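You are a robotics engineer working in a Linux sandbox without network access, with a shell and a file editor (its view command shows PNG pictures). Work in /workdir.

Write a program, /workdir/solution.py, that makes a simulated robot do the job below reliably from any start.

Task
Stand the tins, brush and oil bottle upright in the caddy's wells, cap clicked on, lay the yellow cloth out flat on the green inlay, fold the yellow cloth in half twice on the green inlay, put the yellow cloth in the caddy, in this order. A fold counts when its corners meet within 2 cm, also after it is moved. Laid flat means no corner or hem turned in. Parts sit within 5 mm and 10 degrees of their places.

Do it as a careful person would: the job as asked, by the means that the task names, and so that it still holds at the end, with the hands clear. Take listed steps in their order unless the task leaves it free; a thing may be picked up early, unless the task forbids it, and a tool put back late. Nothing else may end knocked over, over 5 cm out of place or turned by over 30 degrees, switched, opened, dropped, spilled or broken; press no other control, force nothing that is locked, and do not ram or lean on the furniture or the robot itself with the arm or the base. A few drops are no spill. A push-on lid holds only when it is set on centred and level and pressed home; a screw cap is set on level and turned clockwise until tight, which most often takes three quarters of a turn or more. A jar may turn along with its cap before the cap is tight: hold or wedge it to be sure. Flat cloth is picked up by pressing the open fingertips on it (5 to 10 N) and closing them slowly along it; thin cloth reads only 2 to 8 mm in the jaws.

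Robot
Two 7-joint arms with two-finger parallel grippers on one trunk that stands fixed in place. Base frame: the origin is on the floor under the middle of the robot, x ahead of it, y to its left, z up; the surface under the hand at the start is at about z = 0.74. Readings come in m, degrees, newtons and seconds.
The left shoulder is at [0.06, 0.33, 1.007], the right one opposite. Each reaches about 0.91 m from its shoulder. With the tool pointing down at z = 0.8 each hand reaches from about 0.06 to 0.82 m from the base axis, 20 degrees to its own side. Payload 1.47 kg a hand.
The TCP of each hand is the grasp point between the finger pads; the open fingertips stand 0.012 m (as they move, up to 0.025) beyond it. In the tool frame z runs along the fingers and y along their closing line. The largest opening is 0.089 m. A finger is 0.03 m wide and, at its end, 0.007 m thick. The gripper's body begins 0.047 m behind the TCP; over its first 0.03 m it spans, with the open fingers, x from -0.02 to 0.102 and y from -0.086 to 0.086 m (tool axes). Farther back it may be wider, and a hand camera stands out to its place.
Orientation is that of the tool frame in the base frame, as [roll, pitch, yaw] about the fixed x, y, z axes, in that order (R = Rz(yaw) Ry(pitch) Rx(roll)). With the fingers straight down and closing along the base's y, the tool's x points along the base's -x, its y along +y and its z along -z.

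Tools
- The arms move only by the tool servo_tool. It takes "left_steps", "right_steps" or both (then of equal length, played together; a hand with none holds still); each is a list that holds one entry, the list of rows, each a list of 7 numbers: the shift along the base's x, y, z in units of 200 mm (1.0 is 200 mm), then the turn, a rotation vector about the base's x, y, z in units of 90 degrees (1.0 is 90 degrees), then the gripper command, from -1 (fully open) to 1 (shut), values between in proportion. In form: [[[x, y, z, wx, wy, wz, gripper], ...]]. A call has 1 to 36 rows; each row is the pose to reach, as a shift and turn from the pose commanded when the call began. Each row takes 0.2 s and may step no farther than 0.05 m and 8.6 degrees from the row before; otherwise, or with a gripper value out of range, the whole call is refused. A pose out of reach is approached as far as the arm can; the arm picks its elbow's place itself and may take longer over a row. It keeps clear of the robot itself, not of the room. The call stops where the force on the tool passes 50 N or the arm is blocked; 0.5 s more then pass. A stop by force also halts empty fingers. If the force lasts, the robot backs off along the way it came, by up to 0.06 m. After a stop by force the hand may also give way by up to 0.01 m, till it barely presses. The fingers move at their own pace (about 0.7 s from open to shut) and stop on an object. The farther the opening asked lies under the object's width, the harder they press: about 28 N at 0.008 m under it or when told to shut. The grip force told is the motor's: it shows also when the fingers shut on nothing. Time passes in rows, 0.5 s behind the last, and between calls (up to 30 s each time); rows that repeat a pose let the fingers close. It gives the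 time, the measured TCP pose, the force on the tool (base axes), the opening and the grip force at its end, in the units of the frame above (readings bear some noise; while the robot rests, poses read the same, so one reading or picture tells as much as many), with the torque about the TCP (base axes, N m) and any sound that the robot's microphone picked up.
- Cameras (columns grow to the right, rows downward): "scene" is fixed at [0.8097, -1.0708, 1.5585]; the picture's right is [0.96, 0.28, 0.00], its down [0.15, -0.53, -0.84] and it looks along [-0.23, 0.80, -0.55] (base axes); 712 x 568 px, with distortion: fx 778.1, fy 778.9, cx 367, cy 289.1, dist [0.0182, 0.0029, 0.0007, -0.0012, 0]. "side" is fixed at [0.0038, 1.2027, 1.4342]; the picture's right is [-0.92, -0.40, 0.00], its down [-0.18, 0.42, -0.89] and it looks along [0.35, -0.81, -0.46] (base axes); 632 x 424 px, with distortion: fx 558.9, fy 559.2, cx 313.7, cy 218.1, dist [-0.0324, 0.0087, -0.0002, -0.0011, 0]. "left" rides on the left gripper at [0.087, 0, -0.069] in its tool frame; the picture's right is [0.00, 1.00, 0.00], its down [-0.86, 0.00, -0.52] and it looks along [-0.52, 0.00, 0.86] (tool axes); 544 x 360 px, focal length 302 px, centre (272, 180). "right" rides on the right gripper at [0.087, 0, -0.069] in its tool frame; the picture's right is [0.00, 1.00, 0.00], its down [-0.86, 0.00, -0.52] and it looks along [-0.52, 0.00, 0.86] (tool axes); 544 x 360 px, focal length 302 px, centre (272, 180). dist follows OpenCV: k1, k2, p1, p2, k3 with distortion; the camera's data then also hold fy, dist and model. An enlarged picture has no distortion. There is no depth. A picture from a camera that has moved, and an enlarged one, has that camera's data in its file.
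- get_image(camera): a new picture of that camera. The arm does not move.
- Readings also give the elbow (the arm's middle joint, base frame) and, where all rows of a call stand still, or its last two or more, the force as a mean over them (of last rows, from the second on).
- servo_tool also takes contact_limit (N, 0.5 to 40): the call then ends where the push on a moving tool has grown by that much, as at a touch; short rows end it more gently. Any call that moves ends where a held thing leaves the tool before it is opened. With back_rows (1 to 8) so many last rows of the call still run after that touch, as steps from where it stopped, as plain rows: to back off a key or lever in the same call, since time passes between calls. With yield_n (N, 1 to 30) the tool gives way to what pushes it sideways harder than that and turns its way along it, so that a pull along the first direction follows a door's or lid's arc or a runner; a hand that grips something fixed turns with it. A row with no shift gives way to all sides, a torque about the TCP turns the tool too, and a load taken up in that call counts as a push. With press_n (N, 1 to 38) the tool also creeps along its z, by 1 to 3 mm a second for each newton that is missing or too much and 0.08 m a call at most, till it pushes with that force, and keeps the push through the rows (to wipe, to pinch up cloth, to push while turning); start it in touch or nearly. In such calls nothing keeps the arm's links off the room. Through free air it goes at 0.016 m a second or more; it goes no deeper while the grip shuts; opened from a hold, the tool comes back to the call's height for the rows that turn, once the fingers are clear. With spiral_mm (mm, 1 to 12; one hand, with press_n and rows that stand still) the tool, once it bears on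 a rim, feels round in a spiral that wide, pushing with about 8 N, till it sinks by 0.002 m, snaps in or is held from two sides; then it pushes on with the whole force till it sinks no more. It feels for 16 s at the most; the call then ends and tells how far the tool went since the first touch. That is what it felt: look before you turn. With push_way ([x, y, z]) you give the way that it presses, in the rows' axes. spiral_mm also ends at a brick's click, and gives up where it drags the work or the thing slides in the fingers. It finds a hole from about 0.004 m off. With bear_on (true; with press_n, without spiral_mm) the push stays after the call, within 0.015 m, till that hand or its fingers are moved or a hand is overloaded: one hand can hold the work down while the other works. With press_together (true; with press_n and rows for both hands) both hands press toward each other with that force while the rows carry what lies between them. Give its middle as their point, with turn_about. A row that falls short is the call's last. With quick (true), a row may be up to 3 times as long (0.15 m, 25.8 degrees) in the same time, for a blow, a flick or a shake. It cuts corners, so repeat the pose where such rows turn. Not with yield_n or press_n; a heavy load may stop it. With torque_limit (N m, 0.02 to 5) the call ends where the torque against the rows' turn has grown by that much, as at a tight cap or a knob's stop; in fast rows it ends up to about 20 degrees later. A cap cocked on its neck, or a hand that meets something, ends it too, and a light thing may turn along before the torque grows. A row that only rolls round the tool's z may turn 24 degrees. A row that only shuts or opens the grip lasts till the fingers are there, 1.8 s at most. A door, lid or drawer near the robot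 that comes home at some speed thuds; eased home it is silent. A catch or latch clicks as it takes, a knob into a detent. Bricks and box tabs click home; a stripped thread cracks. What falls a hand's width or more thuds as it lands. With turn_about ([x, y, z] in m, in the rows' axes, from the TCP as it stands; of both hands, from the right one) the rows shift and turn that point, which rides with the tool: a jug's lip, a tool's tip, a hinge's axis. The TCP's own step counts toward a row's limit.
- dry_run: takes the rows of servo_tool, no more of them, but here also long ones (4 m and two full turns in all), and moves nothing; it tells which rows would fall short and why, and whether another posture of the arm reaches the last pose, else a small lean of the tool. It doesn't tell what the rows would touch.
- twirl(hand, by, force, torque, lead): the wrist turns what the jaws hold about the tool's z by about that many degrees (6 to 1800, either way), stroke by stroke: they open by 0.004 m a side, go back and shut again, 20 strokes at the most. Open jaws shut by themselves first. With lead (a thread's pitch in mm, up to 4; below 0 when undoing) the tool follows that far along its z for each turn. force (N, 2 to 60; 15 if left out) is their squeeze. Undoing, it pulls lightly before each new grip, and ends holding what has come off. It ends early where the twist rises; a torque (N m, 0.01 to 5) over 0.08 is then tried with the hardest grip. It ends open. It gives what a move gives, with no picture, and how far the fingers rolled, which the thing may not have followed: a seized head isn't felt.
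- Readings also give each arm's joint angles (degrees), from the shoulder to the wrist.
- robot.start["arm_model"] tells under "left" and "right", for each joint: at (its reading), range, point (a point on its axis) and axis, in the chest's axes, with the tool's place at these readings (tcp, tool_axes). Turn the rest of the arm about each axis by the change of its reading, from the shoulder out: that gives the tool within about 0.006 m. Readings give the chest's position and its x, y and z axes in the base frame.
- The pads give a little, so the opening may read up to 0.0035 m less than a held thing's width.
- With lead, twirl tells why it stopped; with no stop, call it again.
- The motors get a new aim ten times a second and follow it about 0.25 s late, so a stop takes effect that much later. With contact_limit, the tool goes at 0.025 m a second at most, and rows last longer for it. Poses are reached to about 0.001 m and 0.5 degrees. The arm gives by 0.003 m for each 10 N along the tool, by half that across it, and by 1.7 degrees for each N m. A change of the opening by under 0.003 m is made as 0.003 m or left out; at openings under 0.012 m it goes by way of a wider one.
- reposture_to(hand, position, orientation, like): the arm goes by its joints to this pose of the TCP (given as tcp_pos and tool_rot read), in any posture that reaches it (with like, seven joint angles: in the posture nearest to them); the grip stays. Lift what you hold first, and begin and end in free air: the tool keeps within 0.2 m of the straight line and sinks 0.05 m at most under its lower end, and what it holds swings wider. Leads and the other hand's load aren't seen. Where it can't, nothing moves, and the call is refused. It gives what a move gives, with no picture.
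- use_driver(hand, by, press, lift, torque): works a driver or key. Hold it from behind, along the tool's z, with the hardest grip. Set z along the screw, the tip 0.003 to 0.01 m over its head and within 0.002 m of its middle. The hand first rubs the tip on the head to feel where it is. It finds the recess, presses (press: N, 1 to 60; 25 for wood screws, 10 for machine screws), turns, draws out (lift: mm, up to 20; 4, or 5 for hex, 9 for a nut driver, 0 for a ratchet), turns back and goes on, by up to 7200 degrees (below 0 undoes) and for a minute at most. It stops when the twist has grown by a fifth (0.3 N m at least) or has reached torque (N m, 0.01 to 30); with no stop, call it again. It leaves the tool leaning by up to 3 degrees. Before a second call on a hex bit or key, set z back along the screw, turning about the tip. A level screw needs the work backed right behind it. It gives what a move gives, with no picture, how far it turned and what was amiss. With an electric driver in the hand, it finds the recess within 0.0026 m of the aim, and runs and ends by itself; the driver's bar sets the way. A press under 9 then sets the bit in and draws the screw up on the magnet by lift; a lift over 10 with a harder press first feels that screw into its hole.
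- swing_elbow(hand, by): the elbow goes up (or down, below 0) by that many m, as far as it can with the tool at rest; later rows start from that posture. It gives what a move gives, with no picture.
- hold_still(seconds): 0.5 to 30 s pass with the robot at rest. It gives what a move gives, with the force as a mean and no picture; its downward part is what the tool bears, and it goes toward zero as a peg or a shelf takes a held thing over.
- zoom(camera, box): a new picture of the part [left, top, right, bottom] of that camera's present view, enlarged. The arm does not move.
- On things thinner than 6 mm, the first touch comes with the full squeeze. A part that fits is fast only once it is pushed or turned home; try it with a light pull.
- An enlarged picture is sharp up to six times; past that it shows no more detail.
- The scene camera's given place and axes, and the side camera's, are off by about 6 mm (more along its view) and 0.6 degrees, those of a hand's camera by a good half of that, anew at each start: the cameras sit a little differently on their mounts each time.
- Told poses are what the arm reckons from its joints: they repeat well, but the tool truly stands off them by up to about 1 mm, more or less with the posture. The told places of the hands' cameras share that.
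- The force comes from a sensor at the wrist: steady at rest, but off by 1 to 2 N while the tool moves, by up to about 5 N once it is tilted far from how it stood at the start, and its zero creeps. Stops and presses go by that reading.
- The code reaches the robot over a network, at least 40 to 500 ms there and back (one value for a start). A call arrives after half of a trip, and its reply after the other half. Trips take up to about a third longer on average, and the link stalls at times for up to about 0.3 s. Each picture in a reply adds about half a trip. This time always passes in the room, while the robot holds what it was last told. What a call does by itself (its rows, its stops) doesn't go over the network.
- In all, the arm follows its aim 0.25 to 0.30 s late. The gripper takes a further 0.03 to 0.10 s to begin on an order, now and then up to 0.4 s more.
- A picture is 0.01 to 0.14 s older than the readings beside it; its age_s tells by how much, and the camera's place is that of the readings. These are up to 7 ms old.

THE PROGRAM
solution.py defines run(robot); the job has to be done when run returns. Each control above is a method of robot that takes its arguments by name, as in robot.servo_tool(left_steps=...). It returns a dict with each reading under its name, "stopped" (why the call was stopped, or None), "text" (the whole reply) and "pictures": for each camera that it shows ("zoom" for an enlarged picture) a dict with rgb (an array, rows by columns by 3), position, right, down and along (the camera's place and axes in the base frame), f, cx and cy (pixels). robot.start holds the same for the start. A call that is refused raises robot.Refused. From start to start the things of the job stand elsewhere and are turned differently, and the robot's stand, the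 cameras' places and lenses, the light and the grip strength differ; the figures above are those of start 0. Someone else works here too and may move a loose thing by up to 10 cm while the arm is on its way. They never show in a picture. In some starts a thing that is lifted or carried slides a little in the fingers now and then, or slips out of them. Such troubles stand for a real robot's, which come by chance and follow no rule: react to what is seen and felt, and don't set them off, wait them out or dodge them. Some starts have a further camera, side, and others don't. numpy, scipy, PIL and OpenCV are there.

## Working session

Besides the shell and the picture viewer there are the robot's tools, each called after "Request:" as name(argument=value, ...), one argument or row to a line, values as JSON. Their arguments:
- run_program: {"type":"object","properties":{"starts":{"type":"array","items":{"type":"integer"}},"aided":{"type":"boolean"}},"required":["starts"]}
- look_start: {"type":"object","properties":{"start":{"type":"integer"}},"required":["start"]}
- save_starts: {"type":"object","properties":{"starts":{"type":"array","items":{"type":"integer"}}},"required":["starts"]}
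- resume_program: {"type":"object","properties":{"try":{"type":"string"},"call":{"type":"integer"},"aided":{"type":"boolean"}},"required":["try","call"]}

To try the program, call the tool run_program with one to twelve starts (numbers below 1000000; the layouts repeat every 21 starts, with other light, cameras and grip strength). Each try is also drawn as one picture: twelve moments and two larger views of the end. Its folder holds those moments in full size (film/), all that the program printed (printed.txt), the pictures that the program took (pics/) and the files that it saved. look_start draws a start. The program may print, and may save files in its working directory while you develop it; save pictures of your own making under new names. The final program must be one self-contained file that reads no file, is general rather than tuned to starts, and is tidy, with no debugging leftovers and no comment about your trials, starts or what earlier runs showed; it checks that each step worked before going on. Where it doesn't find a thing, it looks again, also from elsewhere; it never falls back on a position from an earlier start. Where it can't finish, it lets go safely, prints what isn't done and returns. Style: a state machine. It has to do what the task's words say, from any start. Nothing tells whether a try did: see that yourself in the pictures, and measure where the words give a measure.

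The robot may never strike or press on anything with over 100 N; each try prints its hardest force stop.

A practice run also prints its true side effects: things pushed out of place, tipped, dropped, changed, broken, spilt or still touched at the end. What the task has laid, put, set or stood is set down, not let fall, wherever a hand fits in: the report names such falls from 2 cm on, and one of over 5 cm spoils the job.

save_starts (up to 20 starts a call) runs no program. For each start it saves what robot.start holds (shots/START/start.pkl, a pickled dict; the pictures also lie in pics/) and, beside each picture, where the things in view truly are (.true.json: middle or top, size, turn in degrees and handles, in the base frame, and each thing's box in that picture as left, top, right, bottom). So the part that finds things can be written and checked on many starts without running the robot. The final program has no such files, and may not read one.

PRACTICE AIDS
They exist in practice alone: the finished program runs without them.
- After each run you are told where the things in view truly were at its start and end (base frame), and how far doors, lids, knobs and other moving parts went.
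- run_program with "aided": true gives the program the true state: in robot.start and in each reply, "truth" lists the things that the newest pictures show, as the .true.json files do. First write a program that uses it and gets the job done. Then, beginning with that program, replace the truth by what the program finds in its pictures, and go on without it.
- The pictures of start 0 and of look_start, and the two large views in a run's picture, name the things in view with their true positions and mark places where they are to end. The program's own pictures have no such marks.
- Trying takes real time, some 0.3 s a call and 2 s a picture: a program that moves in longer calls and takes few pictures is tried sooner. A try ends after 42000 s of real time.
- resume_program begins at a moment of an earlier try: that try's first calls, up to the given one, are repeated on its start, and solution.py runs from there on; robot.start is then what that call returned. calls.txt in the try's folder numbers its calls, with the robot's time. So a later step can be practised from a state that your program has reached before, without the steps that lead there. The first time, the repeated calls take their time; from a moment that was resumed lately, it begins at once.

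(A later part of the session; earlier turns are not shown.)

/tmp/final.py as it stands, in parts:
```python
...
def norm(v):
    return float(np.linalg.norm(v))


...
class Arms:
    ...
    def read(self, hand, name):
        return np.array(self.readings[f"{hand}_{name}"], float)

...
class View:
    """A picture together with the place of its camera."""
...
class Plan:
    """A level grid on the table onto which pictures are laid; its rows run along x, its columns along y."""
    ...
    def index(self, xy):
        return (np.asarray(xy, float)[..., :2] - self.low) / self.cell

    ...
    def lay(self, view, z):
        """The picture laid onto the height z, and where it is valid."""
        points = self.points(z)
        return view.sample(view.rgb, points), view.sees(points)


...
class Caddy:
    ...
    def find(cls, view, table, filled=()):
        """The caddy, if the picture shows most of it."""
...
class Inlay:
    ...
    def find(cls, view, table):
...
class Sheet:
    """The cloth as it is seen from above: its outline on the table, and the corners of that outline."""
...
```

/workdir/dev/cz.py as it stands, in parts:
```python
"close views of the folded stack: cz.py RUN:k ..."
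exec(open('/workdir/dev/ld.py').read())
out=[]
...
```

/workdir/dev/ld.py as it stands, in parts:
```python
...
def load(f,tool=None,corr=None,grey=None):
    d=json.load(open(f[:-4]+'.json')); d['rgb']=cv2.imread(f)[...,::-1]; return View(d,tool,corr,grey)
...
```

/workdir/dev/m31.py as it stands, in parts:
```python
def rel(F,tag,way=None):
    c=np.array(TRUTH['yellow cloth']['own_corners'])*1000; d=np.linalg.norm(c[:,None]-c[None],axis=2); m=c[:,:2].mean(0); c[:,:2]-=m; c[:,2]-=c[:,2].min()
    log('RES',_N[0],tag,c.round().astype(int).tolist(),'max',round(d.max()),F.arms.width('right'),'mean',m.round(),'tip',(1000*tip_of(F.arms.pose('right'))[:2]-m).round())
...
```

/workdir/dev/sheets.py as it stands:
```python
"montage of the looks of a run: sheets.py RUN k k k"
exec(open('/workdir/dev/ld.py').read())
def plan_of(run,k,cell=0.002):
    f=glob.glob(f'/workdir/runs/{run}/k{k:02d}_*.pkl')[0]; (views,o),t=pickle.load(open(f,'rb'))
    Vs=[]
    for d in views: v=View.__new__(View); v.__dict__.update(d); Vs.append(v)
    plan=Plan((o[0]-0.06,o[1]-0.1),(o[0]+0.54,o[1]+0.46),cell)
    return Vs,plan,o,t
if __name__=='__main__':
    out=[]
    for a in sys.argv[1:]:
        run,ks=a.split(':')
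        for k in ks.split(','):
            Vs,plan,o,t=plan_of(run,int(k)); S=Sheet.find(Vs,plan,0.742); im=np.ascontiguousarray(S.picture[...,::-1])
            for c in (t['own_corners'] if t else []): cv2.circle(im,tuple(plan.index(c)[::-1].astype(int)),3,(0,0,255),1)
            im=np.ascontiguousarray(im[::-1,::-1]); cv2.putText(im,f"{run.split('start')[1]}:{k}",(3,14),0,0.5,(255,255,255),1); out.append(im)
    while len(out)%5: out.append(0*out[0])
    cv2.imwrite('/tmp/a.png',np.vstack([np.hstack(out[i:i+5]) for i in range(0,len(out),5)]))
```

```bash
cd /workdir; for s in 59 60 61 63 64 65 62 66 67 68; do echo "#### $s"; awk '/===== fold_cloth None/{p=1} p' runs/107_start$s/log.txt | grep -E "=====|SHEET|NIP|PINCH|FOLD|SIDES|TROUBLE|SLACK" | head -22 | cut -c1-170; done
```

```text
#### 59
===== fold_cloth None 331
   FOLD line 88.3 [0.5358 0.0804] 0.2605
   NIP 5.5 [0.0024, 0.0024]
   PINCH 0.0 [0.0024, 0.0024] [[-91.7, -0.303, -0.091, 0.0], [87.9, -0.3, 0.011, 0.0]]
===== look_at_cloth None 346
   SHEET k7 area 0.513 L [208, 208] W [301, 300] short  over [-26, -47, -72]
===== fold_cloth_again None 351
   SIDES {1: np.float64(306.0), -1: np.float64(302.9)}
   FOLD line 179.7 [0.4264 0.0714] 0.1439
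   NIP 4.5 [0.0024, 0.0032]
   NIP 4.5 [0.0024, 0.0032]
   NIP 6.5 [0.0115, 0.0038]
   PINCH 0.0 [0.0115, 0.0035] [[0.101, 0.4, 0.201, 0.0], [0.1, -17.9, -0.031, 0.0]]
===== look_at_cloth None 394
   SHEET k10 area 0.285 L [163, 223] W [212, 211] short  over [37, -107, -99]
===== judge_cloth None 399
===== settle_cloth None 399
===== look_at_cloth None 406
   SHEET k11 area 0.285 L [164, 221] W [211, 210] short  over [-33, -107, -99]
===== judge_cloth None 410
===== spread_cloth None 410
   SLACK [(0.0066, 3.5), (0.0066, 3.6)]
#### 60
===== fold_cloth None 329
   FOLD line 89.7 [0.6508 0.0068] 0.2615
   NIP 5.5 [0.0022, 0.0022]
   PINCH 0.0 [0.0022, 0.0022] [[-90.3, 0.1, -0.001, 0.0], [89.601, -0.297, 0.402, 0.0]]
===== look_at_cloth None 346
   SHEET k7 area 0.514 L [208, 208] W [301, 301] short  over [-23, -46, -72]
===== fold_cloth_again None 351
   SIDES {1: np.float64(303.3), -1: np.float64(303.7)}
   FOLD line 0.1 [0.5254 0.0195] 0.1363
   SLACK [(0.0052, 6.7), (0.0048, 6.5)]
   NIP 4.5 [0.0041, 0.003]
   PINCH 0.0 [0.0041, 0.003] [[0.116, -17.9, -0.133, 0.0], [0.22, 11.599, 0.242, 0.0]]
===== look_at_cloth None 373
   SHEET k10 area 0.276 L [153, 148] W [213, 230] short  over [-12, -106, -76]
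===== judge_cloth None 379
===== spread_cloth None 379
   NIP 4 [0.0022]
   PINCH 0.0 [0.0022] [[-26.396, 1.957, 3.718, 0.0]]
===== look_at_cloth None 398
   SHEET k11 area 0.347 L [200, 187] W [243, 210] short  over [-136, -103, -56]
===== judge_cloth None 403
===== spread_cloth None 403
#### 61
===== fold_cloth None 610
   FOLD line 85.9 [0.6283 0.1717] 0.2572
   NIP 5.5 [0.0023, 0.0023]
   PINCH 0.0 [0.0023, 0.0023] [[-94.1, -0.399, 0.029, 0.0], [86.0, -0.114, -0.193, 0.0]]
===== look_at_cloth None 628
   SHEET k17 area 0.502 L [208, 205] W [296, 295] short  over [-23, -49, -69]
===== fold_cloth_again None 633
   SIDES {1: np.float64(296.8), -1: np.float64(300.4)}
   FOLD line -0.1 [0.5231 0.1678] 0.136
   SLACK [(0.0073, 5.8), (0.0069, 3.7)]
   NIP 4.5 [0.005, 0.0026]
   SLACK [(0.0063, 4.5)]
   NIP 4.5 [0.0063, 0.0043]
   PINCH 0.0 [0.0063, 0.0043] [[0.294, -6.3, 0.067, 0.0], [0.173, 29.9, -0.0, 0.0]]
===== look_at_cloth None 665
   SHEET k20 area 0.264 L [162, 146] W [215, 207] short  over [2, -131, -68]
===== judge_cloth None 672
===== spread_cloth None 672
   NIP 4 [0.0007]
   PINCH 0.0 [0.0007] [[-16.5, -0.057, -0.192, 0.0]]
   SLACK [(0.0, 8.9)]
   SLACK [(0.0, 8.6)]
#### 63
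===== fold_cloth None 341
   FOLD line 94.5 [0.6238 0.0526] 0.2573
   NIP 5.5 [0.0024, 0.0024]
   PINCH 0.0 [0.0024, 0.0024] [[-85.601, -0.383, -0.23, 0.0], [94.199, -0.484, -0.236, 0.0]]
===== look_at_cloth None 355
   SHEET k7 area 0.513 L [209, 207] W [301, 296] short  over [-24, -50, -71]
===== fold_cloth_again None 360
   SIDES {1: np.float64(303.1), -1: np.float64(302.0)}
   FOLD line -0.2 [0.5259 0.0711] 0.1381
   NIP 4.5 [0.0048, 0.0027]
   SLACK [(0.0057, 4.0)]
   NIP 4.5 [0.0039, 0.0099]
   NIP 6.5 [0.0117, 0.0039]
   PINCH 0.0 [0.0111, 0.0036] [[0.079, -18.0, -0.508, 0.0], [-0.284, 18.0, 0.007, 0.0]]
===== look_at_cloth None 405
   SHEET k10 area 0.275 L [168, 152] W [213, 208] short  over [-9, -128, -78]
===== judge_cloth None 411
===== spread_cloth None 411
   SLACK [(0.0021, 8.2)]
   NIP 4 [0.0015]
   PINCH 0.0 [0.0015] [[-43.9, -0.139, -0.144, 0.0]]
TROUBLE the right hand did not arrive (stopped in row 15 (right hand): the held thing left the tool; the commanded pose is now the measured one)
#### 64
===== fold_cloth None 368
   FOLD line 90.1 [0.652  0.1661] 0.2587
   NIP 5.5 [0.0023, 0.0023]
   PINCH 0.0 [0.0023, 0.0023] [[-89.9, -0.2, -0.1, 0.0], [89.9, 0.4, -0.001, 0.0]]
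===== look_at_cloth None 383
   SHEET k7 area 0.516 L [210, 208] W [303, 298] short  over [-21, -45, -73]
===== fold_cloth_again None 388
   SIDES {1: np.float64(307.0), -1: np.float64(304.8)}
   FOLD line 180.3 [0.5297 0.169 ] 0.1552
   SLACK [(0.0043, 3.1)]
   NIP 4.5 [0.0023, 0.004]
   SLACK [(0.0043, 5.0)]
   NIP 4.5 [0.0036, 0.0043]
   PINCH 0.0 [0.0036, 0.0043] [[0.564, 35.697, 0.525, 0.0], [180.09, 11.7, -0.08, 0.0]]
===== look_at_cloth None 429
   SHEET k10 area 0.265 L [149, 154] W [221, 211] short  over [-7, -111, -92]
===== judge_cloth None 434
===== spread_cloth None 434
   SLACK [(0.0, 9.8)]
   SLACK [(0.0, 9.1)]
   SLACK [(0.0, 8.5)]
   NIP 4 [0.0]
#### 65
===== fold_cloth None 463
   FOLD line 90.3 [0.6955 0.0572] 0.259
   NIP 5.5 [0.0024, 0.0024]
   PINCH 0.0 [0.0024, 0.0024] [[-89.605, -1.096, -0.508, 0.0], [90.201, -0.302, 0.499, 0.0]]
===== look_at_cloth None 482
   SHEET k11 area 0.513 L [208, 209] W [302, 297] short  over [-24, -32, -88]
===== fold_cloth_again None 487
   SIDES {1: np.float64(306.5), -1: np.float64(302.6)}
   FOLD line 180.0 [0.5778 0.0559] 0.1469
   SLACK [(0.0061, 4.7)]
   NIP 4.5 [0.0024, 0.0044]
   NIP 4.5 [0.0037, 0.0044]
   PINCH 0.0 [0.0037, 0.0044] [[0.367, 36.4, 0.147, 0.0], [0.001, -0.4, -0.2, 0.0]]
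===== look_at_cloth None 523
   SHEET k14 area 0.268 L [152, 152] W [218, 212] short  over [-7, -115, -93]
===== judge_cloth None 530
===== spread_cloth None 530
   SLACK [(0.0, 11.2)]
   SLACK [(0.0, 8.7)]
   SLACK [(0.0, 7.2)]
   NIP 4 [0.0]
   PINCH 0.0 [0.0] [[-49.297, -1.343, -0.892, 0.0]]
#### 62
===== fold_cloth None 462
   FOLD line 90.2 [0.531  0.0682] 0.26
   NIP 5.5 [0.0025, 0.0025]
   PINCH 0.0 [0.0025, 0.0025] [[-89.899, -0.201, 0.3, 0.0], [90.0, -0.2, 0.1, 0.0]]
===== look_at_cloth None 478
   SHEET k9 area 0.512 L [209, 208] W [298, 300] short  over [-20, -43, -72]
===== fold_cloth_again None 483
   SIDES {1: np.float64(304.6), -1: np.float64(300.6)}
   FOLD line 181.9 [0.4223 0.0668] 0.1442
   SLACK [(0.0065, 11.8), (0.0065, 8.2)]
   NIP 4.5 [0.0061, 0.0047]
   PINCH 0.0 [0.0061, 0.0047] [[1.8, 0.006, -0.2, 0.0], [2.013, -18.265, -1.318, 0.0]]
===== look_at_cloth None 504
   SHEET k12 area 0.261 L [150, 150] W [211, 210] short  over [-9, -105, -100]
===== press_cloth None 509
===== look_at_cloth None 517
   SHEET k13 area 0.261 L [150, 150] W [212, 210] short  over [-8, -105, -100]
===== stow_cloth None 521
   PINCH 0.0 [0.0108]
===== check_cloth None 541
   SHEET k14 area 0.260 L [203, 212] W [149, 155] short  over [-134, 197, -447]
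===== finish None 543
#### 66
===== fold_cloth None 374
   FOLD line 90.7 [0.6333 0.0118] 0.2599
   NIP 5.5 [0.0023, 0.0023]
   PINCH 0.0 [0.0023, 0.0023] [[-89.399, -0.302, 0.197, 0.0], [90.5, -0.201, 0.098, 0.0]]
===== look_at_cloth None 391
   SHEET k9 area 0.514 L [207, 210] W [301, 299] short  over [-25, -46, -71]
===== fold_cloth_again None 397
   SIDES {1: np.float64(304.4), -1: np.float64(305.0)}
   FOLD line -1.0 [0.528  0.0207] 0.1365
   SLACK [(0.0068, 3.7)]
   SLACK [(0.0068, 3.2)]
   SLACK [(0.0068, 3.3)]
   NIP 4.5 [0.003, 0.0068]
   PINCH 0.0 [0.003, 0.0068] [[-1.331, -17.891, 0.609, 0.0], [-1.095, 12.017, 0.756, 0.0]]
===== look_at_cloth None 425
   SHEET k12 area 0.261 L [154, 148] W [214, 208] short  over [-10, -132, -76]
===== press_cloth None 431
===== look_at_cloth None 439
   SHEET k13 area 0.260 L [154, 147] W [213, 208] short  over [-10, -132, -76]
===== stow_cloth None 444
   PINCH 0.0 [0.0099]
===== check_cloth None 464
#### 67
===== fold_cloth None 402
   FOLD line 92.2 [0.6341 0.1077] 0.2567
   NIP 5.5 [0.0023, 0.0023]
   PINCH 0.0 [0.0023, 0.0023] [[-87.6, 0.017, -0.4, 0.0], [92.1, -0.104, 0.096, 0.0]]
===== look_at_cloth None 420
   SHEET k7 area 0.511 L [210, 208] W [299, 296] short  over [-24, -46, -75]
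===== fold_cloth_again None 425
   SIDES {1: np.float64(304.0), -1: np.float64(301.5)}
   FOLD line 180.5 [0.5313 0.1181] 0.1543
   SLACK [(0.0052, 7.3)]
   NIP 4.5 [0.0044, 0.0039]
   PINCH 0.0 [0.0044, 0.0039] [[0.397, 30.112, -1.151, 0.0], [180.427, 6.196, 0.544, 0.0]]
===== look_at_cloth None 453
   SHEET k10 area 0.259 L [150, 149] W [210, 210] short  over [-12, -118, -90]
===== press_cloth None 458
===== look_at_cloth None 466
   SHEET k11 area 0.260 L [150, 149] W [210, 210] short  over [-12, -118, -89]
===== stow_cloth None 470
   PINCH 0.0 [0.0109]
===== check_cloth None 488
   SHEET k12 area 0.255 L [205, 210] W [148, 150] short  over [-123, 197, -448]
===== finish None 490
#### 68
===== fold_cloth None 407
   FOLD line 89.9 [0.6912 0.0234] 0.2598
   SLACK [(0.0028, 13.5)]
   NIP 5.5 [0.0023, 0.0023]
   PINCH 0.0 [0.0023, 0.0023] [[-90.3, -0.401, -0.098, 0.0], [89.8, -0.0, 0.0, 0.0]]
===== look_at_cloth None 426
   SHEET k8 area 0.512 L [208, 207] W [300, 299] short  over [-29, -47, -71]
===== fold_cloth_again None 431
   SIDES {1: np.float64(305.1), -1: np.float64(307.0)}
   FOLD line -0.7 [0.5816 0.0195] 0.1373
   SLACK [(0.006, 3.3), (0.0069, 5.0)]
   NIP 4.5 [0.0039, 0.0048]
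   PINCH 0.0 [0.0039, 0.0048] [[-0.932, -6.09, 0.697, 0.0], [-0.813, 29.907, 0.211, 0.0]]
===== look_at_cloth None 458
   SHEET k11 area 0.264 L [152, 150] W [213, 210] short  over [-11, -134, -73]
===== press_cloth None 464
===== look_at_cloth None 472
   SHEET k12 area 0.264 L [152, 150] W [213, 211] short  over [-11, -134, -73]
===== stow_cloth None 477
   PINCH 0.0 [0.0044]
===== check_cloth None 497
   SHEET k13 area 0.259 L [207, 208] W [152, 150] short  over [-133, 194, -457]
```

```bash
cd /workdir; python3 dev/sheets.py 107_start59:7,10 107_start60:7,10 107_start61:17,20 107_start63:7,10 107_start64:7,10 107_start65:11,14 107_start62:9,12 107_start66:9 && echo ok
```

```text
ok
```

View /tmp/a.png

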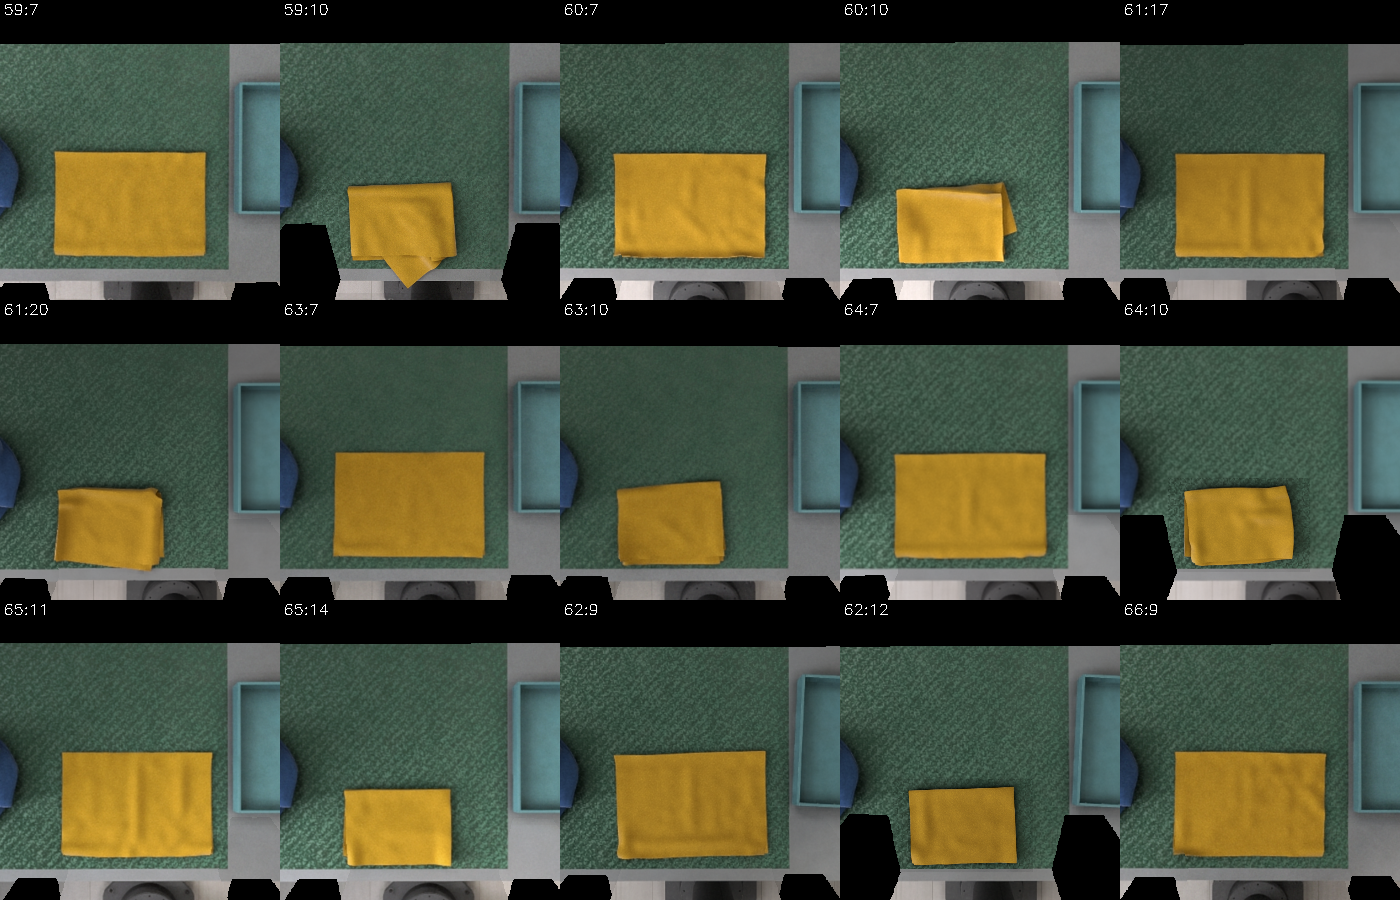

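```bash
cd /workdir; cat > /tmp/tray.py <<'E'
exec(open('/workdir/dev/ld.py').read())
import re
out=[]
ends={'107_start62':[[0.65,-0.165,0.749],[0.65,-0.174,0.75],[0.643,-0.154,0.749],[0.643,-0.156,0.747]],
'107_start66':[[0.545,-0.213,0.748],[0.548,-0.213,0.747],[0.542,-0.224,0.748],[0.544,-0.228,0.76]],
'107_start67':[[0.74,-0.108,0.747],[0.737,-0.118,0.752],[0.732,-0.106,0.756],[0.732,-0.106,0.749]],
'107_start68':[[0.595,-0.222,0.749],[0.595,-0.223,0.748],[0.589,-0.231,0.746],[0.593,-0.222,0.751]]}
fs=sorted(glob.glob('/workdir/runs/*/k*_tray.pkl'))
print(len(fs),[f.split('/')[3] for f in fs])
for f in fs[-8:]:
    run=f.split('/')[3]; (views,o),t=pickle.load(open(f,'rb'))
    v=View.__new__(View); v.__dict__.update(views[0])
    c=np.array(t['own_corners'] if t else ends[run]); 
    m=np.array([o[0],o[1]])
    plan=Plan((o[0]-0.06,o[1]-0.1),(o[0]+0.54,o[1]+0.46),0.002); S=Sheet.find([v],plan,0.749); mid=S.middle
    plan=Plan(mid-(0.125,0.1),mid+(0.125,0.1),0.0005); im=np.ascontiguousarray(plan.lay(v,0.749)[0].astype(np.uint8)[...,::-1])
    for k,p in enumerate(c): cv2.circle(im,tuple(int(x) for x in plan.index(p[:2])[::-1]),2,[(0,0,255),(255,0,0),(0,0,0),(255,255,255)][k],1)
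    im=np.ascontiguousarray(im[::-1,::-1]); cv2.putText(im,run,(3,14),0,0.5,(255,255,255),1); out.append(im[:500,:400])
    d=np.linalg.norm(c[:,None]-c[None],axis=2); print(run,((c-c.mean(0))*1000).round().tolist(),round(d.max()*1000,1))
while len(out)%4: out.append(0*out[0])
cv2.imwrite('/tmp/a.png',np.vstack([np.hstack(out[i:i+4]) for i in range(0,len(out),4)]))
E
python3 /tmp/tray.py; ls -t dev/*.py | head -30
```

```text
43 ['011_start1', '011_start5', '012_start1', '013_start1', '014_start1', '015_start1', '016_start1', '022_start1', '023_start5', '048_start11', '048_start12', '048_start15', '048_start19', '048_start3', '048_start9', '059_start9', '061_start13', '061_start18', '061_start22', '061_start4', '061_start7', '069_start7', '078_start27', '078_start30', '078_start30', '078_start32', '078_start33', '083_start9', '090_start0', '090_start11', '090_start13', '090_start18', '090_start2', '090_start5', '090_start6', '090_start9', '105_start44', '105_start46', '105_start48', '107_start62', '107_start66', '107_start67', '107_start68']
090_start9 [[4.0, -5.0, -1.0], [-0.0, 1.0, 3.0], [-1.0, 3.0, -0.0], [-1.0, 0.0, -1.0]] 9.5
105_start44 [[-1.0, 7.0, 1.0], [1.0, 5.0, -1.0], [-2.0, -4.0, -3.0], [3.0, -10.0, 2.0]] 17.5
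105_start46 [[-0.0, 7.0, 1.0], [1.0, 6.0, -1.0], [-2.0, -4.0, -2.0], [2.0, -8.0, 1.0]] 15.1
105_start48 [[6.0, 1.0, -6.0], [-6.0, -18.0, 8.0], [-1.0, 10.0, -1.0], [-1.0, 7.0, -3.0]] 29.8
107_start62 [[3.0, -3.0, 0.0], [3.0, -12.0, 1.0], [-4.0, 8.0, 0.0], [-4.0, 6.0, -2.0]] 21.2
107_start66 [[0.0, 7.0, -3.0], [3.0, 7.0, -4.0], [-3.0, -5.0, -3.0], [-1.0, -9.0, 9.0]] 20.2
107_start67 [[5.0, 1.0, -4.0], [2.0, -9.0, 1.0], [-3.0, 3.0, 5.0], [-3.0, 3.0, -2.0]] 13.6
107_start68 [[2.0, 3.0, 1.0], [2.0, 2.0, -0.0], [-4.0, -7.0, -2.0], [0.0, 3.0, 3.0]] 11.2
dev/full.py
dev/rigid.py
dev/m32.py
dev/m31.py
dev/st.py
dev/cz.py
dev/f2.py
dev/e10.py
dev/flow.py
dev/m30.py
dev/m28.py
dev/m29.py
dev/mont.py
dev/m27.py
dev/m26.py
dev/m25.py
dev/m24.py
dev/m23.py
dev/m22.py
dev/m21.py
dev/m20.py
dev/lh.py
dev/debug.py
dev/rounds.py
dev/cal3.py
dev/cal2.py
dev/cal.py
dev/m17.py
dev/m16.py
dev/m15.py
```

View /tmp/a.png

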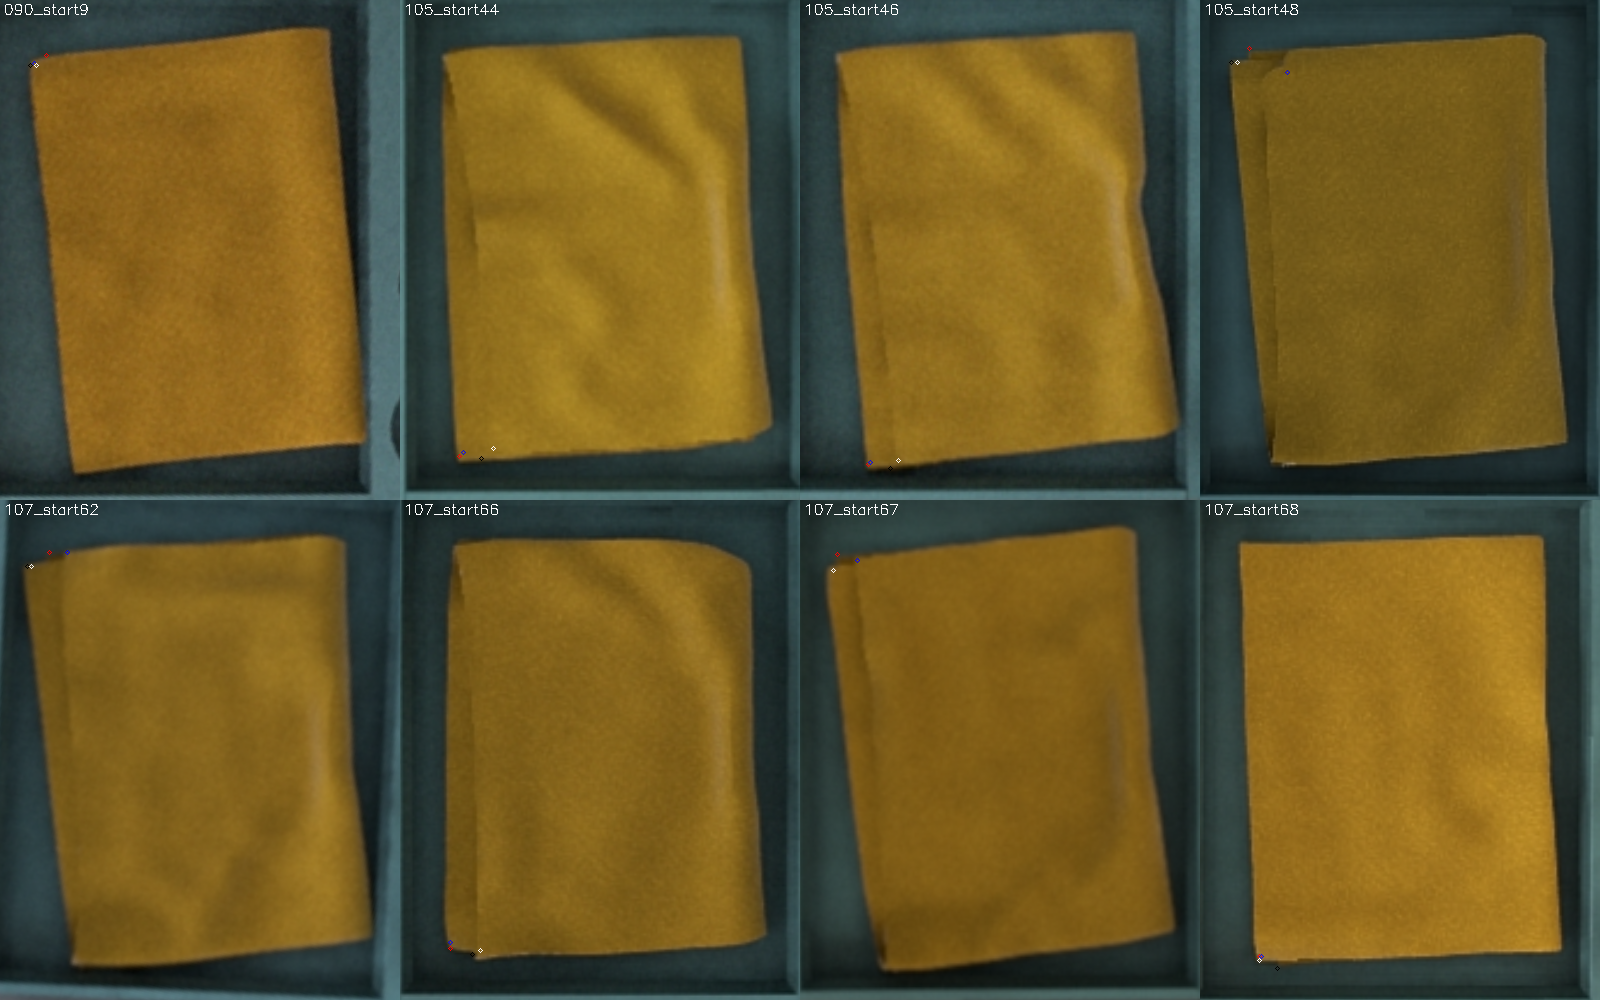

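```bash
cd /workdir; grep -v posture runs/107_start58/log.txt | awk '/===== search_part oil/{p=1} p' | head -40 | cut -c1-220; cat src/55_scout.py; sed -n 1,110p src/65_stower.py; ls runs/107_start58/pics | head -80 | tr '\n' ' '
```

```text
===== search_part oil bottle 94
#95 servo_tool t=160.3 real3  n19 R[0.5956, -0.3376, 1.0466][-15, 15, 15] F[0.9, 0.0, -0.3] w0.0886 g0.0
#96 servo_tool t=163.2 real2  n11 R[0.5229, -0.2971, 1.1171][45, 22, 22] F[1.1, 0.1, -0.3] w0.0886 g0.1
   UNWIND right [-95.6  60.  123.3 118.9 -42.9  69.4  -8.9]
   UNWOUND right [ 33.2 -23.5 -32.1 121.5  10.5  56.3 -48.4]
#98 get_image t=None real1 {'camera': 'right'}
   caddy check [-0.3 -0.4 -0. ] -0.05 0.81
#99 servo_tool t=170.4 real2  n10 R[0.4315, -0.2007, 1.1178][0, 31, 0] F[1.0, 0.0, -0.4] w0.0886 g0.1
#100 get_image t=None real1 {'camera': 'right'}
   survey 1 oil bottle [(np.float64(0.47), [0.407, -0.391, 0.783])]
   survey 1 bottle cap [(np.float64(0.72), [0.459, -0.279, 0.75])]
#101 servo_tool t=173.8 real2  n10 R[0.3923, -0.303, 1.1174][-45, 22, -22] F[0.7, 0.0, -0.4] w0.0886 g0.1
   UNWIND right [ -6.3 -44.9  19.3 136.1 -12.   68.9  57.5]
   UNWOUND right [ 16.1 -41.4   4.9 135.1 -25.5  73.7  69.7]
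#103 get_image t=None real1 {'camera': 'right'}
   survey 2 oil bottle [(np.float64(0.37), [0.407, -0.391, 0.783])]
#104 servo_tool t=180.1 real3  n18 R[0.467, -0.0195, 1.1176][30, 27, 15] F[0.5, 0.3, -0.2] w0.0886 g0.0
#105 get_image t=None real1 {'camera': 'right'}
   survey 3 oil bottle [(np.float64(0.3), [0.408, -0.4, 0.783])]
#106 servo_tool t=183.0 real2  n9 R[0.6815, -0.3001, 1.1169][0, 31, 0] F[0.5, 0.3, -0.2] w0.0886 g0.2
#107 get_image t=None real1 {'camera': 'right'}
   survey 4 oil bottle []
#108 servo_tool t=185.9 real2  n9 R[0.6637, -0.0129, 1.1174][20, 29, 11] F[0.9, 0.2, -0.5] w0.0886 g0.1
#109 get_image t=None real1 {'camera': 'right'}
   survey 5 oil bottle []
TROUBLE the oil bottle was not found
===== search_part oil bottle 109
#110 servo_tool t=188.8 real2  n9 R[0.5218, -0.2978, 1.1167][45, 22, 22] F[0.9, 0.5, -0.1] w0.0886 g0.0
#111 get_image t=None real0 {'camera': 'right'}
   caddy check [ 0.1 -0.6 -0. ] -0.02 0.79
#112 servo_tool t=191.8 real2  n10 R[0.4322, -0.2, 1.117][0, 31, 0] F[0.4, 0.1, -0.5] w0.0886 g0.0
#113 get_image t=None real0 {'camera': 'right'}
   survey 1 oil bottle [(np.float64(0.49), [0.407, -0.391, 0.783])]
   survey 1 bottle cap [(np.float64(0.69), [0.459, -0.279, 0.75])]
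#114 servo_tool t=195.2 real2  n10 R[0.3926, -0.3024, 1.1178][-45, 22, -22] F[0.2, 0.3, -0.4] w0.0886 g0.1
   UNWIND right [ -9.6 -46.   21.6 136.4 -10.   68.1  55.4]
   UNWOUND right [ 16.3 -41.6   5.1 135.4 -26.   73.4  69.9]
#116 get_image t=None real0 {'camera': 'right'}
   survey 2 oil bottle [(np.float64(0.39), [0.407, -0.391, 0.783])]
#117 servo_tool t=201.4 real3  n18 R[0.4665, -0.0201, 1.1171][30, 27, 15] F[0.7, -0.2, -0.5] w0.0886 g0.1


# ----------------------------------------------------------------------------
# Looking about with the hands' cameras
# ----------------------------------------------------------------------------

class Scout:
    PARKED = {"left": pose((0.36, 0.38, 1.08)), "right": pose((0.36, -0.38, 1.08))}
    LOOKOUTS = (((0.55, -0.27), 90), ((0.47, -0.2), 0), ((0.42, -0.33), -90),
                ((0.5, 0.0), 60), ((0.72, -0.3), 0), ((0.7, 0.0), 20))
    MOUNTING = (0.003, 0.003, 0.006, 0.006, 0.006, 0.006)

    def __init__(self, arms, eyes, room):
        self.arms, self.eyes, self.room = arms, eyes, room

    def way_to(self, goals, height=0.11, via=None):
        """The stations that take one or both hands to poses, over the top of everything on the table."""
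        def raised(q):
            return moved(q, UP * max(0, self.room.table + height - lowest(q)))

        starts = {h: self.arms.pose(h) for h in goals}
        stations = [{h: raised(poses[h]) for h in goals} for poses in (starts, via, goals) if poses]
        stations[0] = {h: drawn_in(h, q) for h, q in stations[0].items()}
        way = stations[:1] * 2 if any(stations[0][h][2] > starts[h][2] + 0.005 for h in goals) else []
        for a, b in zip(stations, stations[1:]):
            count = max(int(max(norm(b[h][:3] - a[h][:3]) / 0.13, norm(b[h][3:6] - a[h][3:6]) / 40)) + 1 for h in goals)
            way += [{h: drawn_in(h, raised(a[h] + (b[h] - a[h]) * k / count)) for h in goals} for k in range(1, count)]
            way += [b]
        if any(stations[-1][h][2] > goals[h][2] for h in goals):
            way += [stations[-1], goals]
        return way

    def travel(self, goals, height=0.11):
        self.arms.go(by_hand(self.way_to(goals, height)))
        for hand, q in goals.items():
            if q[6] == WIDE and lowest(q) > self.room.table + 0.25 and self.arms.is_wound_up(hand):
                self.arms.reposture(hand)

    def park(self, *hands):
        self.travel({h: self.PARKED[h] for h in hands})

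    def view_of(self, hand, target, distance, slants=(0, -15, -30), faces=range(-135, 136, 15)):
        """Goes to the handiest pose that looks at the target and takes a picture; None if there is none."""
        now, options = self.arms.pose(hand), []
        for (rank, slant), face in itertools.product(enumerate(slants), faces):
            q = viewing(target, distance, wrap(face), slant)
            q[2] += max(0, self.room.table + 0.105 - lowest(q))
            options.append((strain(hand, q) + rank + abs(q[3] - now[3]) / 400 + abs(q[3]) / 300, q))
        for _, q in sorted((o for o in options if o[0] < np.inf), key=lambda o: o[0])[:3]:
            try:
                self.travel({hand: q})
            except Trouble:
                continue
            return self.eyes.look(hand)
        return None

    def lookout(self, k):
        xy, face = self.LOOKOUTS[k]
        return self.view_of("right", at(xy, self.room.table), 0.48, (0,), (face, face / 2))

    def find_caddy(self):
        """Looks until the caddy shows; returns it with the picture."""
        for k in range(len(self.LOOKOUTS)):
            view = self.lookout(k)
            caddy = view and Caddy.find(view, self.room.table, self.room.stowed)
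            if caddy:
                return caddy, view
        raise Trouble("the caddy was not found")

    def measure_caddy(self):
        """Measures the caddy's place from several sides; the first time, also the table's height
        and the right camera's mounting error."""
        room = self.room
        caddy, first = self.find_caddy()
        views = [self.view_of("right", caddy.point(0, -0.07), 0.27, slants, faces)
                 for slants, faces in (((31, 15), (130, 110)), ((0,), (0,)), ((31, 15), (-130, -110)))]
        views = [first] + [view for view in views if view]
        known = "right" in self.eyes.correction
        spread = None if known else (0.014, 0.014, 0.008, 0.05) + self.MOUNTING
        caddy, share, correction = caddy.fit(views, 0.014, room.stowed, spread)
        log('   caddy', caddy.top, caddy.yaw, share, correction)  #DBG
        if share < 0.5 or len(views) < 3:
            raise Trouble("the views of the caddy do not agree")
        room.set_caddy(caddy)
        if not known:
            room.table = caddy.top[2] - caddy.HEIGHT
            self.adjust("right", correction, first)

    def calibrate_left(self):
        """Learns the left camera's mounting error from views of the caddy."""
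        caddy = self.room.caddy
        faces = outward("left", caddy.top) + np.array([0, -15, 15])
        views = [self.view_of("left", caddy.point(0, 0.03), distance, (-20, -30, -40, -50), faces)
                 for distance in (0.45, 0.3)]
        views = [view for view in views if view]
        if views:
            _, share, correction = caddy.fit(views, 0.014, self.room.stowed, (0.0002,) * 4 + self.MOUNTING)
            log('   left', len(views), share, correction)  #DBG
            if share > 0.3:
                return self.adjust("left", correction, views[0])
        raise Trouble("the left camera does not find the caddy where the right one did")

    def adjust(self, hand, correction, view):
        """Keeps a camera's mounting error, and the colour that it gives the table beside the caddy."""
        caddy = self.room.caddy
        beside = np.array([caddy.point(x, y, -caddy.HEIGHT) for x in (-0.2, -0.17, -0.145, 0.145, 0.17, 0.2)
                           for y in np.linspace(-0.12, 0.12, 13)])
        self.eyes.grey[hand] = np.median(view.sample(view.rgb, beside[view.sees(beside)]), axis=0)
        self.eyes.correction[hand] = correction

    def caddy_stands(self, view, least=0.45, slack=0.003):
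        """Whether the picture shows the caddy where it was measured."""
        caddy, share, _ = self.room.caddy.fit([view], 0.004, self.room.stowed)
        log('   caddy check', np.round((caddy.top - self.room.caddy.top) * 1000, 1), round(caddy.yaw - self.room.caddy.yaw, 2), round(share, 2))  #DBG
        return share > least and norm(caddy.top - self.room.caddy.top) < slack


# ----------------------------------------------------------------------------
# Finding, taking and putting the parts with the right hand
# ----------------------------------------------------------------------------

class Stower:
    def __init__(self, scout):
        self.scout, self.arms, self.eyes, self.room = scout, scout.arms, scout.eyes, scout.room
        self.route = None

    def close_up(self, view, shape, place):
        return self.eyes.zoom("right", view, place[0] + (shape.rims(place) - place[0]) * (1 + 0.024 / shape.length))

    def survey(self, wanted):
        """Looks over the table from more and more places until the wanted part is made out."""
        room = self.room
        views, loose = [], [shape for shape in PARTS if shape not in room.stowed]
        for k in range(len(Scout.LOOKOUTS)):
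            view = self.scout.lookout(k)
            if view and not views and not self.scout.caddy_stands(view):
                self.scout.measure_caddy()
            views = views[-1:] + [view] if view else views
            if view is None or len(views) < 2:
                continue
            for shape in list(loose):
                found = self.candidates(shape, views)
                log('   survey', k, shape.name, [(round(f[0], 2), np.round(f[1][0], 3).tolist()) for f in found[:1]])  #DBG
                if found and found[0][0] > 0.5:
                    room.places[shape] = found[0][1]
                    loose.remove(shape)
                else:
                    room.places.pop(shape, None)
            if wanted not in loose:
                return
        raise Trouble(f"the {wanted.name} was not found")

    def candidates(self, shape, views):
        """Places where the part may be, best first, but for those in another part or in the dark of an empty well."""
        room, goal = self.room, self.room.goal(shape)
        wells = [room.caddy.well(owner) for owner in Caddy.WELLS if owner not in room.stowed] if shape is CAP else []
        found = [(likeness, place) for likeness, place in room.search(shape, views)
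                 if all(other.distance(p, place[0]) > 0 for other, p in room.places.items() if other is not shape)
                 and all(norm((well - place[0])[:2]) > 0.012 for well in wells)]
        if shape is CAP and BOTTLE in room.stowed:
            found.append((min(CAP.likeness(view, goal[0][None], UP)[0] for view in views), goal))
        return sorted(found, key=lambda f: -f[0])

    def locate(self, shape, slants):
        """Measures a part's place from close above; False if it is not about where it was last seen."""
        guess = self.room.places[shape][0]
        for _ in range(2):
            view = self.scout.view_of("right", guess, 0.23, slants)
            found = self.candidates(shape, [view]) if view else []
            if not found or found[0][0] < 0.4:
                return False
            best, (centre, _) = max(found, key=lambda f: f[0] - 0.5 * norm(f[1][0] - guess))
            if norm((centre - guess)[:2]) < 0.035:
                break
            guess = centre
        found = [f for f in found if f[0] > best - 0.35 and norm(f[1][0] - centre) < 0.045]
        close = self.eyes.zoom("right", view, centre + (shape.length / 2 + 0.018) * np.vstack([np.eye(3), -np.eye(3)]))
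        fits = [(*shape.fit(place, [close], above=self.hidden_below(place)), likeness) for likeness, place in found]
        place, share, likeness = max(fits, key=lambda f: f[1] + 0.4 * f[2])
        log('   locate', shape.name, np.round(place[0], 4), np.round(place[1], 2), round(share, 2), round(likeness, 2)); logtruth(shape, place)  #DBG
        if share < (0.2 if likeness > 0.95 and standing(place[1]) else 0.5):
            return False
        self.room.places[shape] = self.open_end_down(place, close) if shape is CAP else place
        return self.others_in_place(view, shape)

    def hidden_below(self, place):
        caddy = self.room.caddy
        in_block = (np.abs(caddy.local(place[0])[:2]) < caddy.HALF).all() and not caddy.over_tray(place[0])
        return caddy.top[2] if in_block else 0.0

    def others_in_place(self, view, shape):
        """Whether the taller loose parts that the picture shows are still where they were."""
        return all(other.likeness(view, centre[None], axis)[0] > 0.15
                   for other, (centre, axis) in self.room.places.items()
                   if other is not shape and other not in self.room.stowed and other.half_height(axis) > 0.012
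                   and view.sees(other.rims((centre, axis))).all())

    def open_end_down(self, place, top_view):
        """The cap's place with its axis from the open end to the closed one, found by looking into its ends."""
        centre, axis = place

        def hollowness(view, end):
            (middle, way), share = CAP.fit((centre, -end), [view], RESTING, 0.003)
            face, light = middle - way * CAP.length / 2, view.rgb.astype(np.float32).mean(-1) + 2
            inner, rim = (np.median(view.sample(light, face + ring((0, 0, 0), r, 24)[0] @ frame_about(way).T))
                          for r in (0.004, 0.0077))
            log('   hollow', np.round(end, 2), round(inner / rim, 2), round(share, 2))  #DBG
            return (0.75 - inner / rim) * (share > 0.4)

        if standing(axis):
            return centre, -UP if hollowness(top_view, UP) > 0 else UP
        evidence = 0.5 * (CAP.fit(place, [top_view])[1] - CAP.fit((centre, -axis), [top_view])[1])
        log('   chamfer', round(evidence, 2))  #DBG
        for sign in (1, -1) if evidence > 0 else (-1, 1):
            end = -sign * axis
            view = abs(evidence) < 0.3 and self.scout.view_of("right", centre, 0.25, (55, 45),
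                                                              azimuth(end) + np.array([0, 20, -20]))
            if view:
                evidence += sign * hollowness(self.close_up(view, CAP, place), end)
        return centre, axis if evidence > 0 else -axis

    def plan(self, shape):
        """Whether there is a way for the part to its goal, or first into the tray, lying or standing so that it can go on."""
        room, start, goal = self.room, self.room.places[shape], self.room.goal(shape)
        planner = Planner(room, shape)
000_left.json 000_left.png 000_right.json 000_right.png 000_scene.json 000_scene.png 000_side.json 000_side.png 007_right.json 007_right.png 009_right.json 009_right.png 013_right.json 013_right.png 017_right.json 017_right.png 021_right.json 021_right.png 025_right.json 025_right.png 028_right.json 028_right.png 029_zoom.json 029_zoom.png 032_right.json 032_right.png 033_zoom.json 033_zoom.png 038_right.json 038_right.png 039_zoom.json 039_zoom.png 047_right.json 047_right.png 048_zoom.json 048_zoom.png 051_right.json 051_right.png 052_zoom.json 052_zoom.png 056_right.json 056_right.png 057_zoom.json 057_zoom.png 062_right.json 062_right.png 063_zoom.json 063_zoom.png 070_right.json 070_right.png 071_zoom.json 071_zoom.png 074_right.json 074_right.png 075_zoom.json 075_zoom.png 079_right.json 079_right.png 080_zoom.json 080_zoom.png 085_right.json 085_right.png 086_zoom.json 086_zoom.png 094_right.json 094_right.png 095_zoom.json 095_zoom.png 099_right.json 099_right.png 100_zoom.json 100_zoom.png 107_right.json 107_right.png 108_zoom.json 108_zoom.png 115_right.json 115_right.png 116_zoom.json 116_zoom.png 
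```

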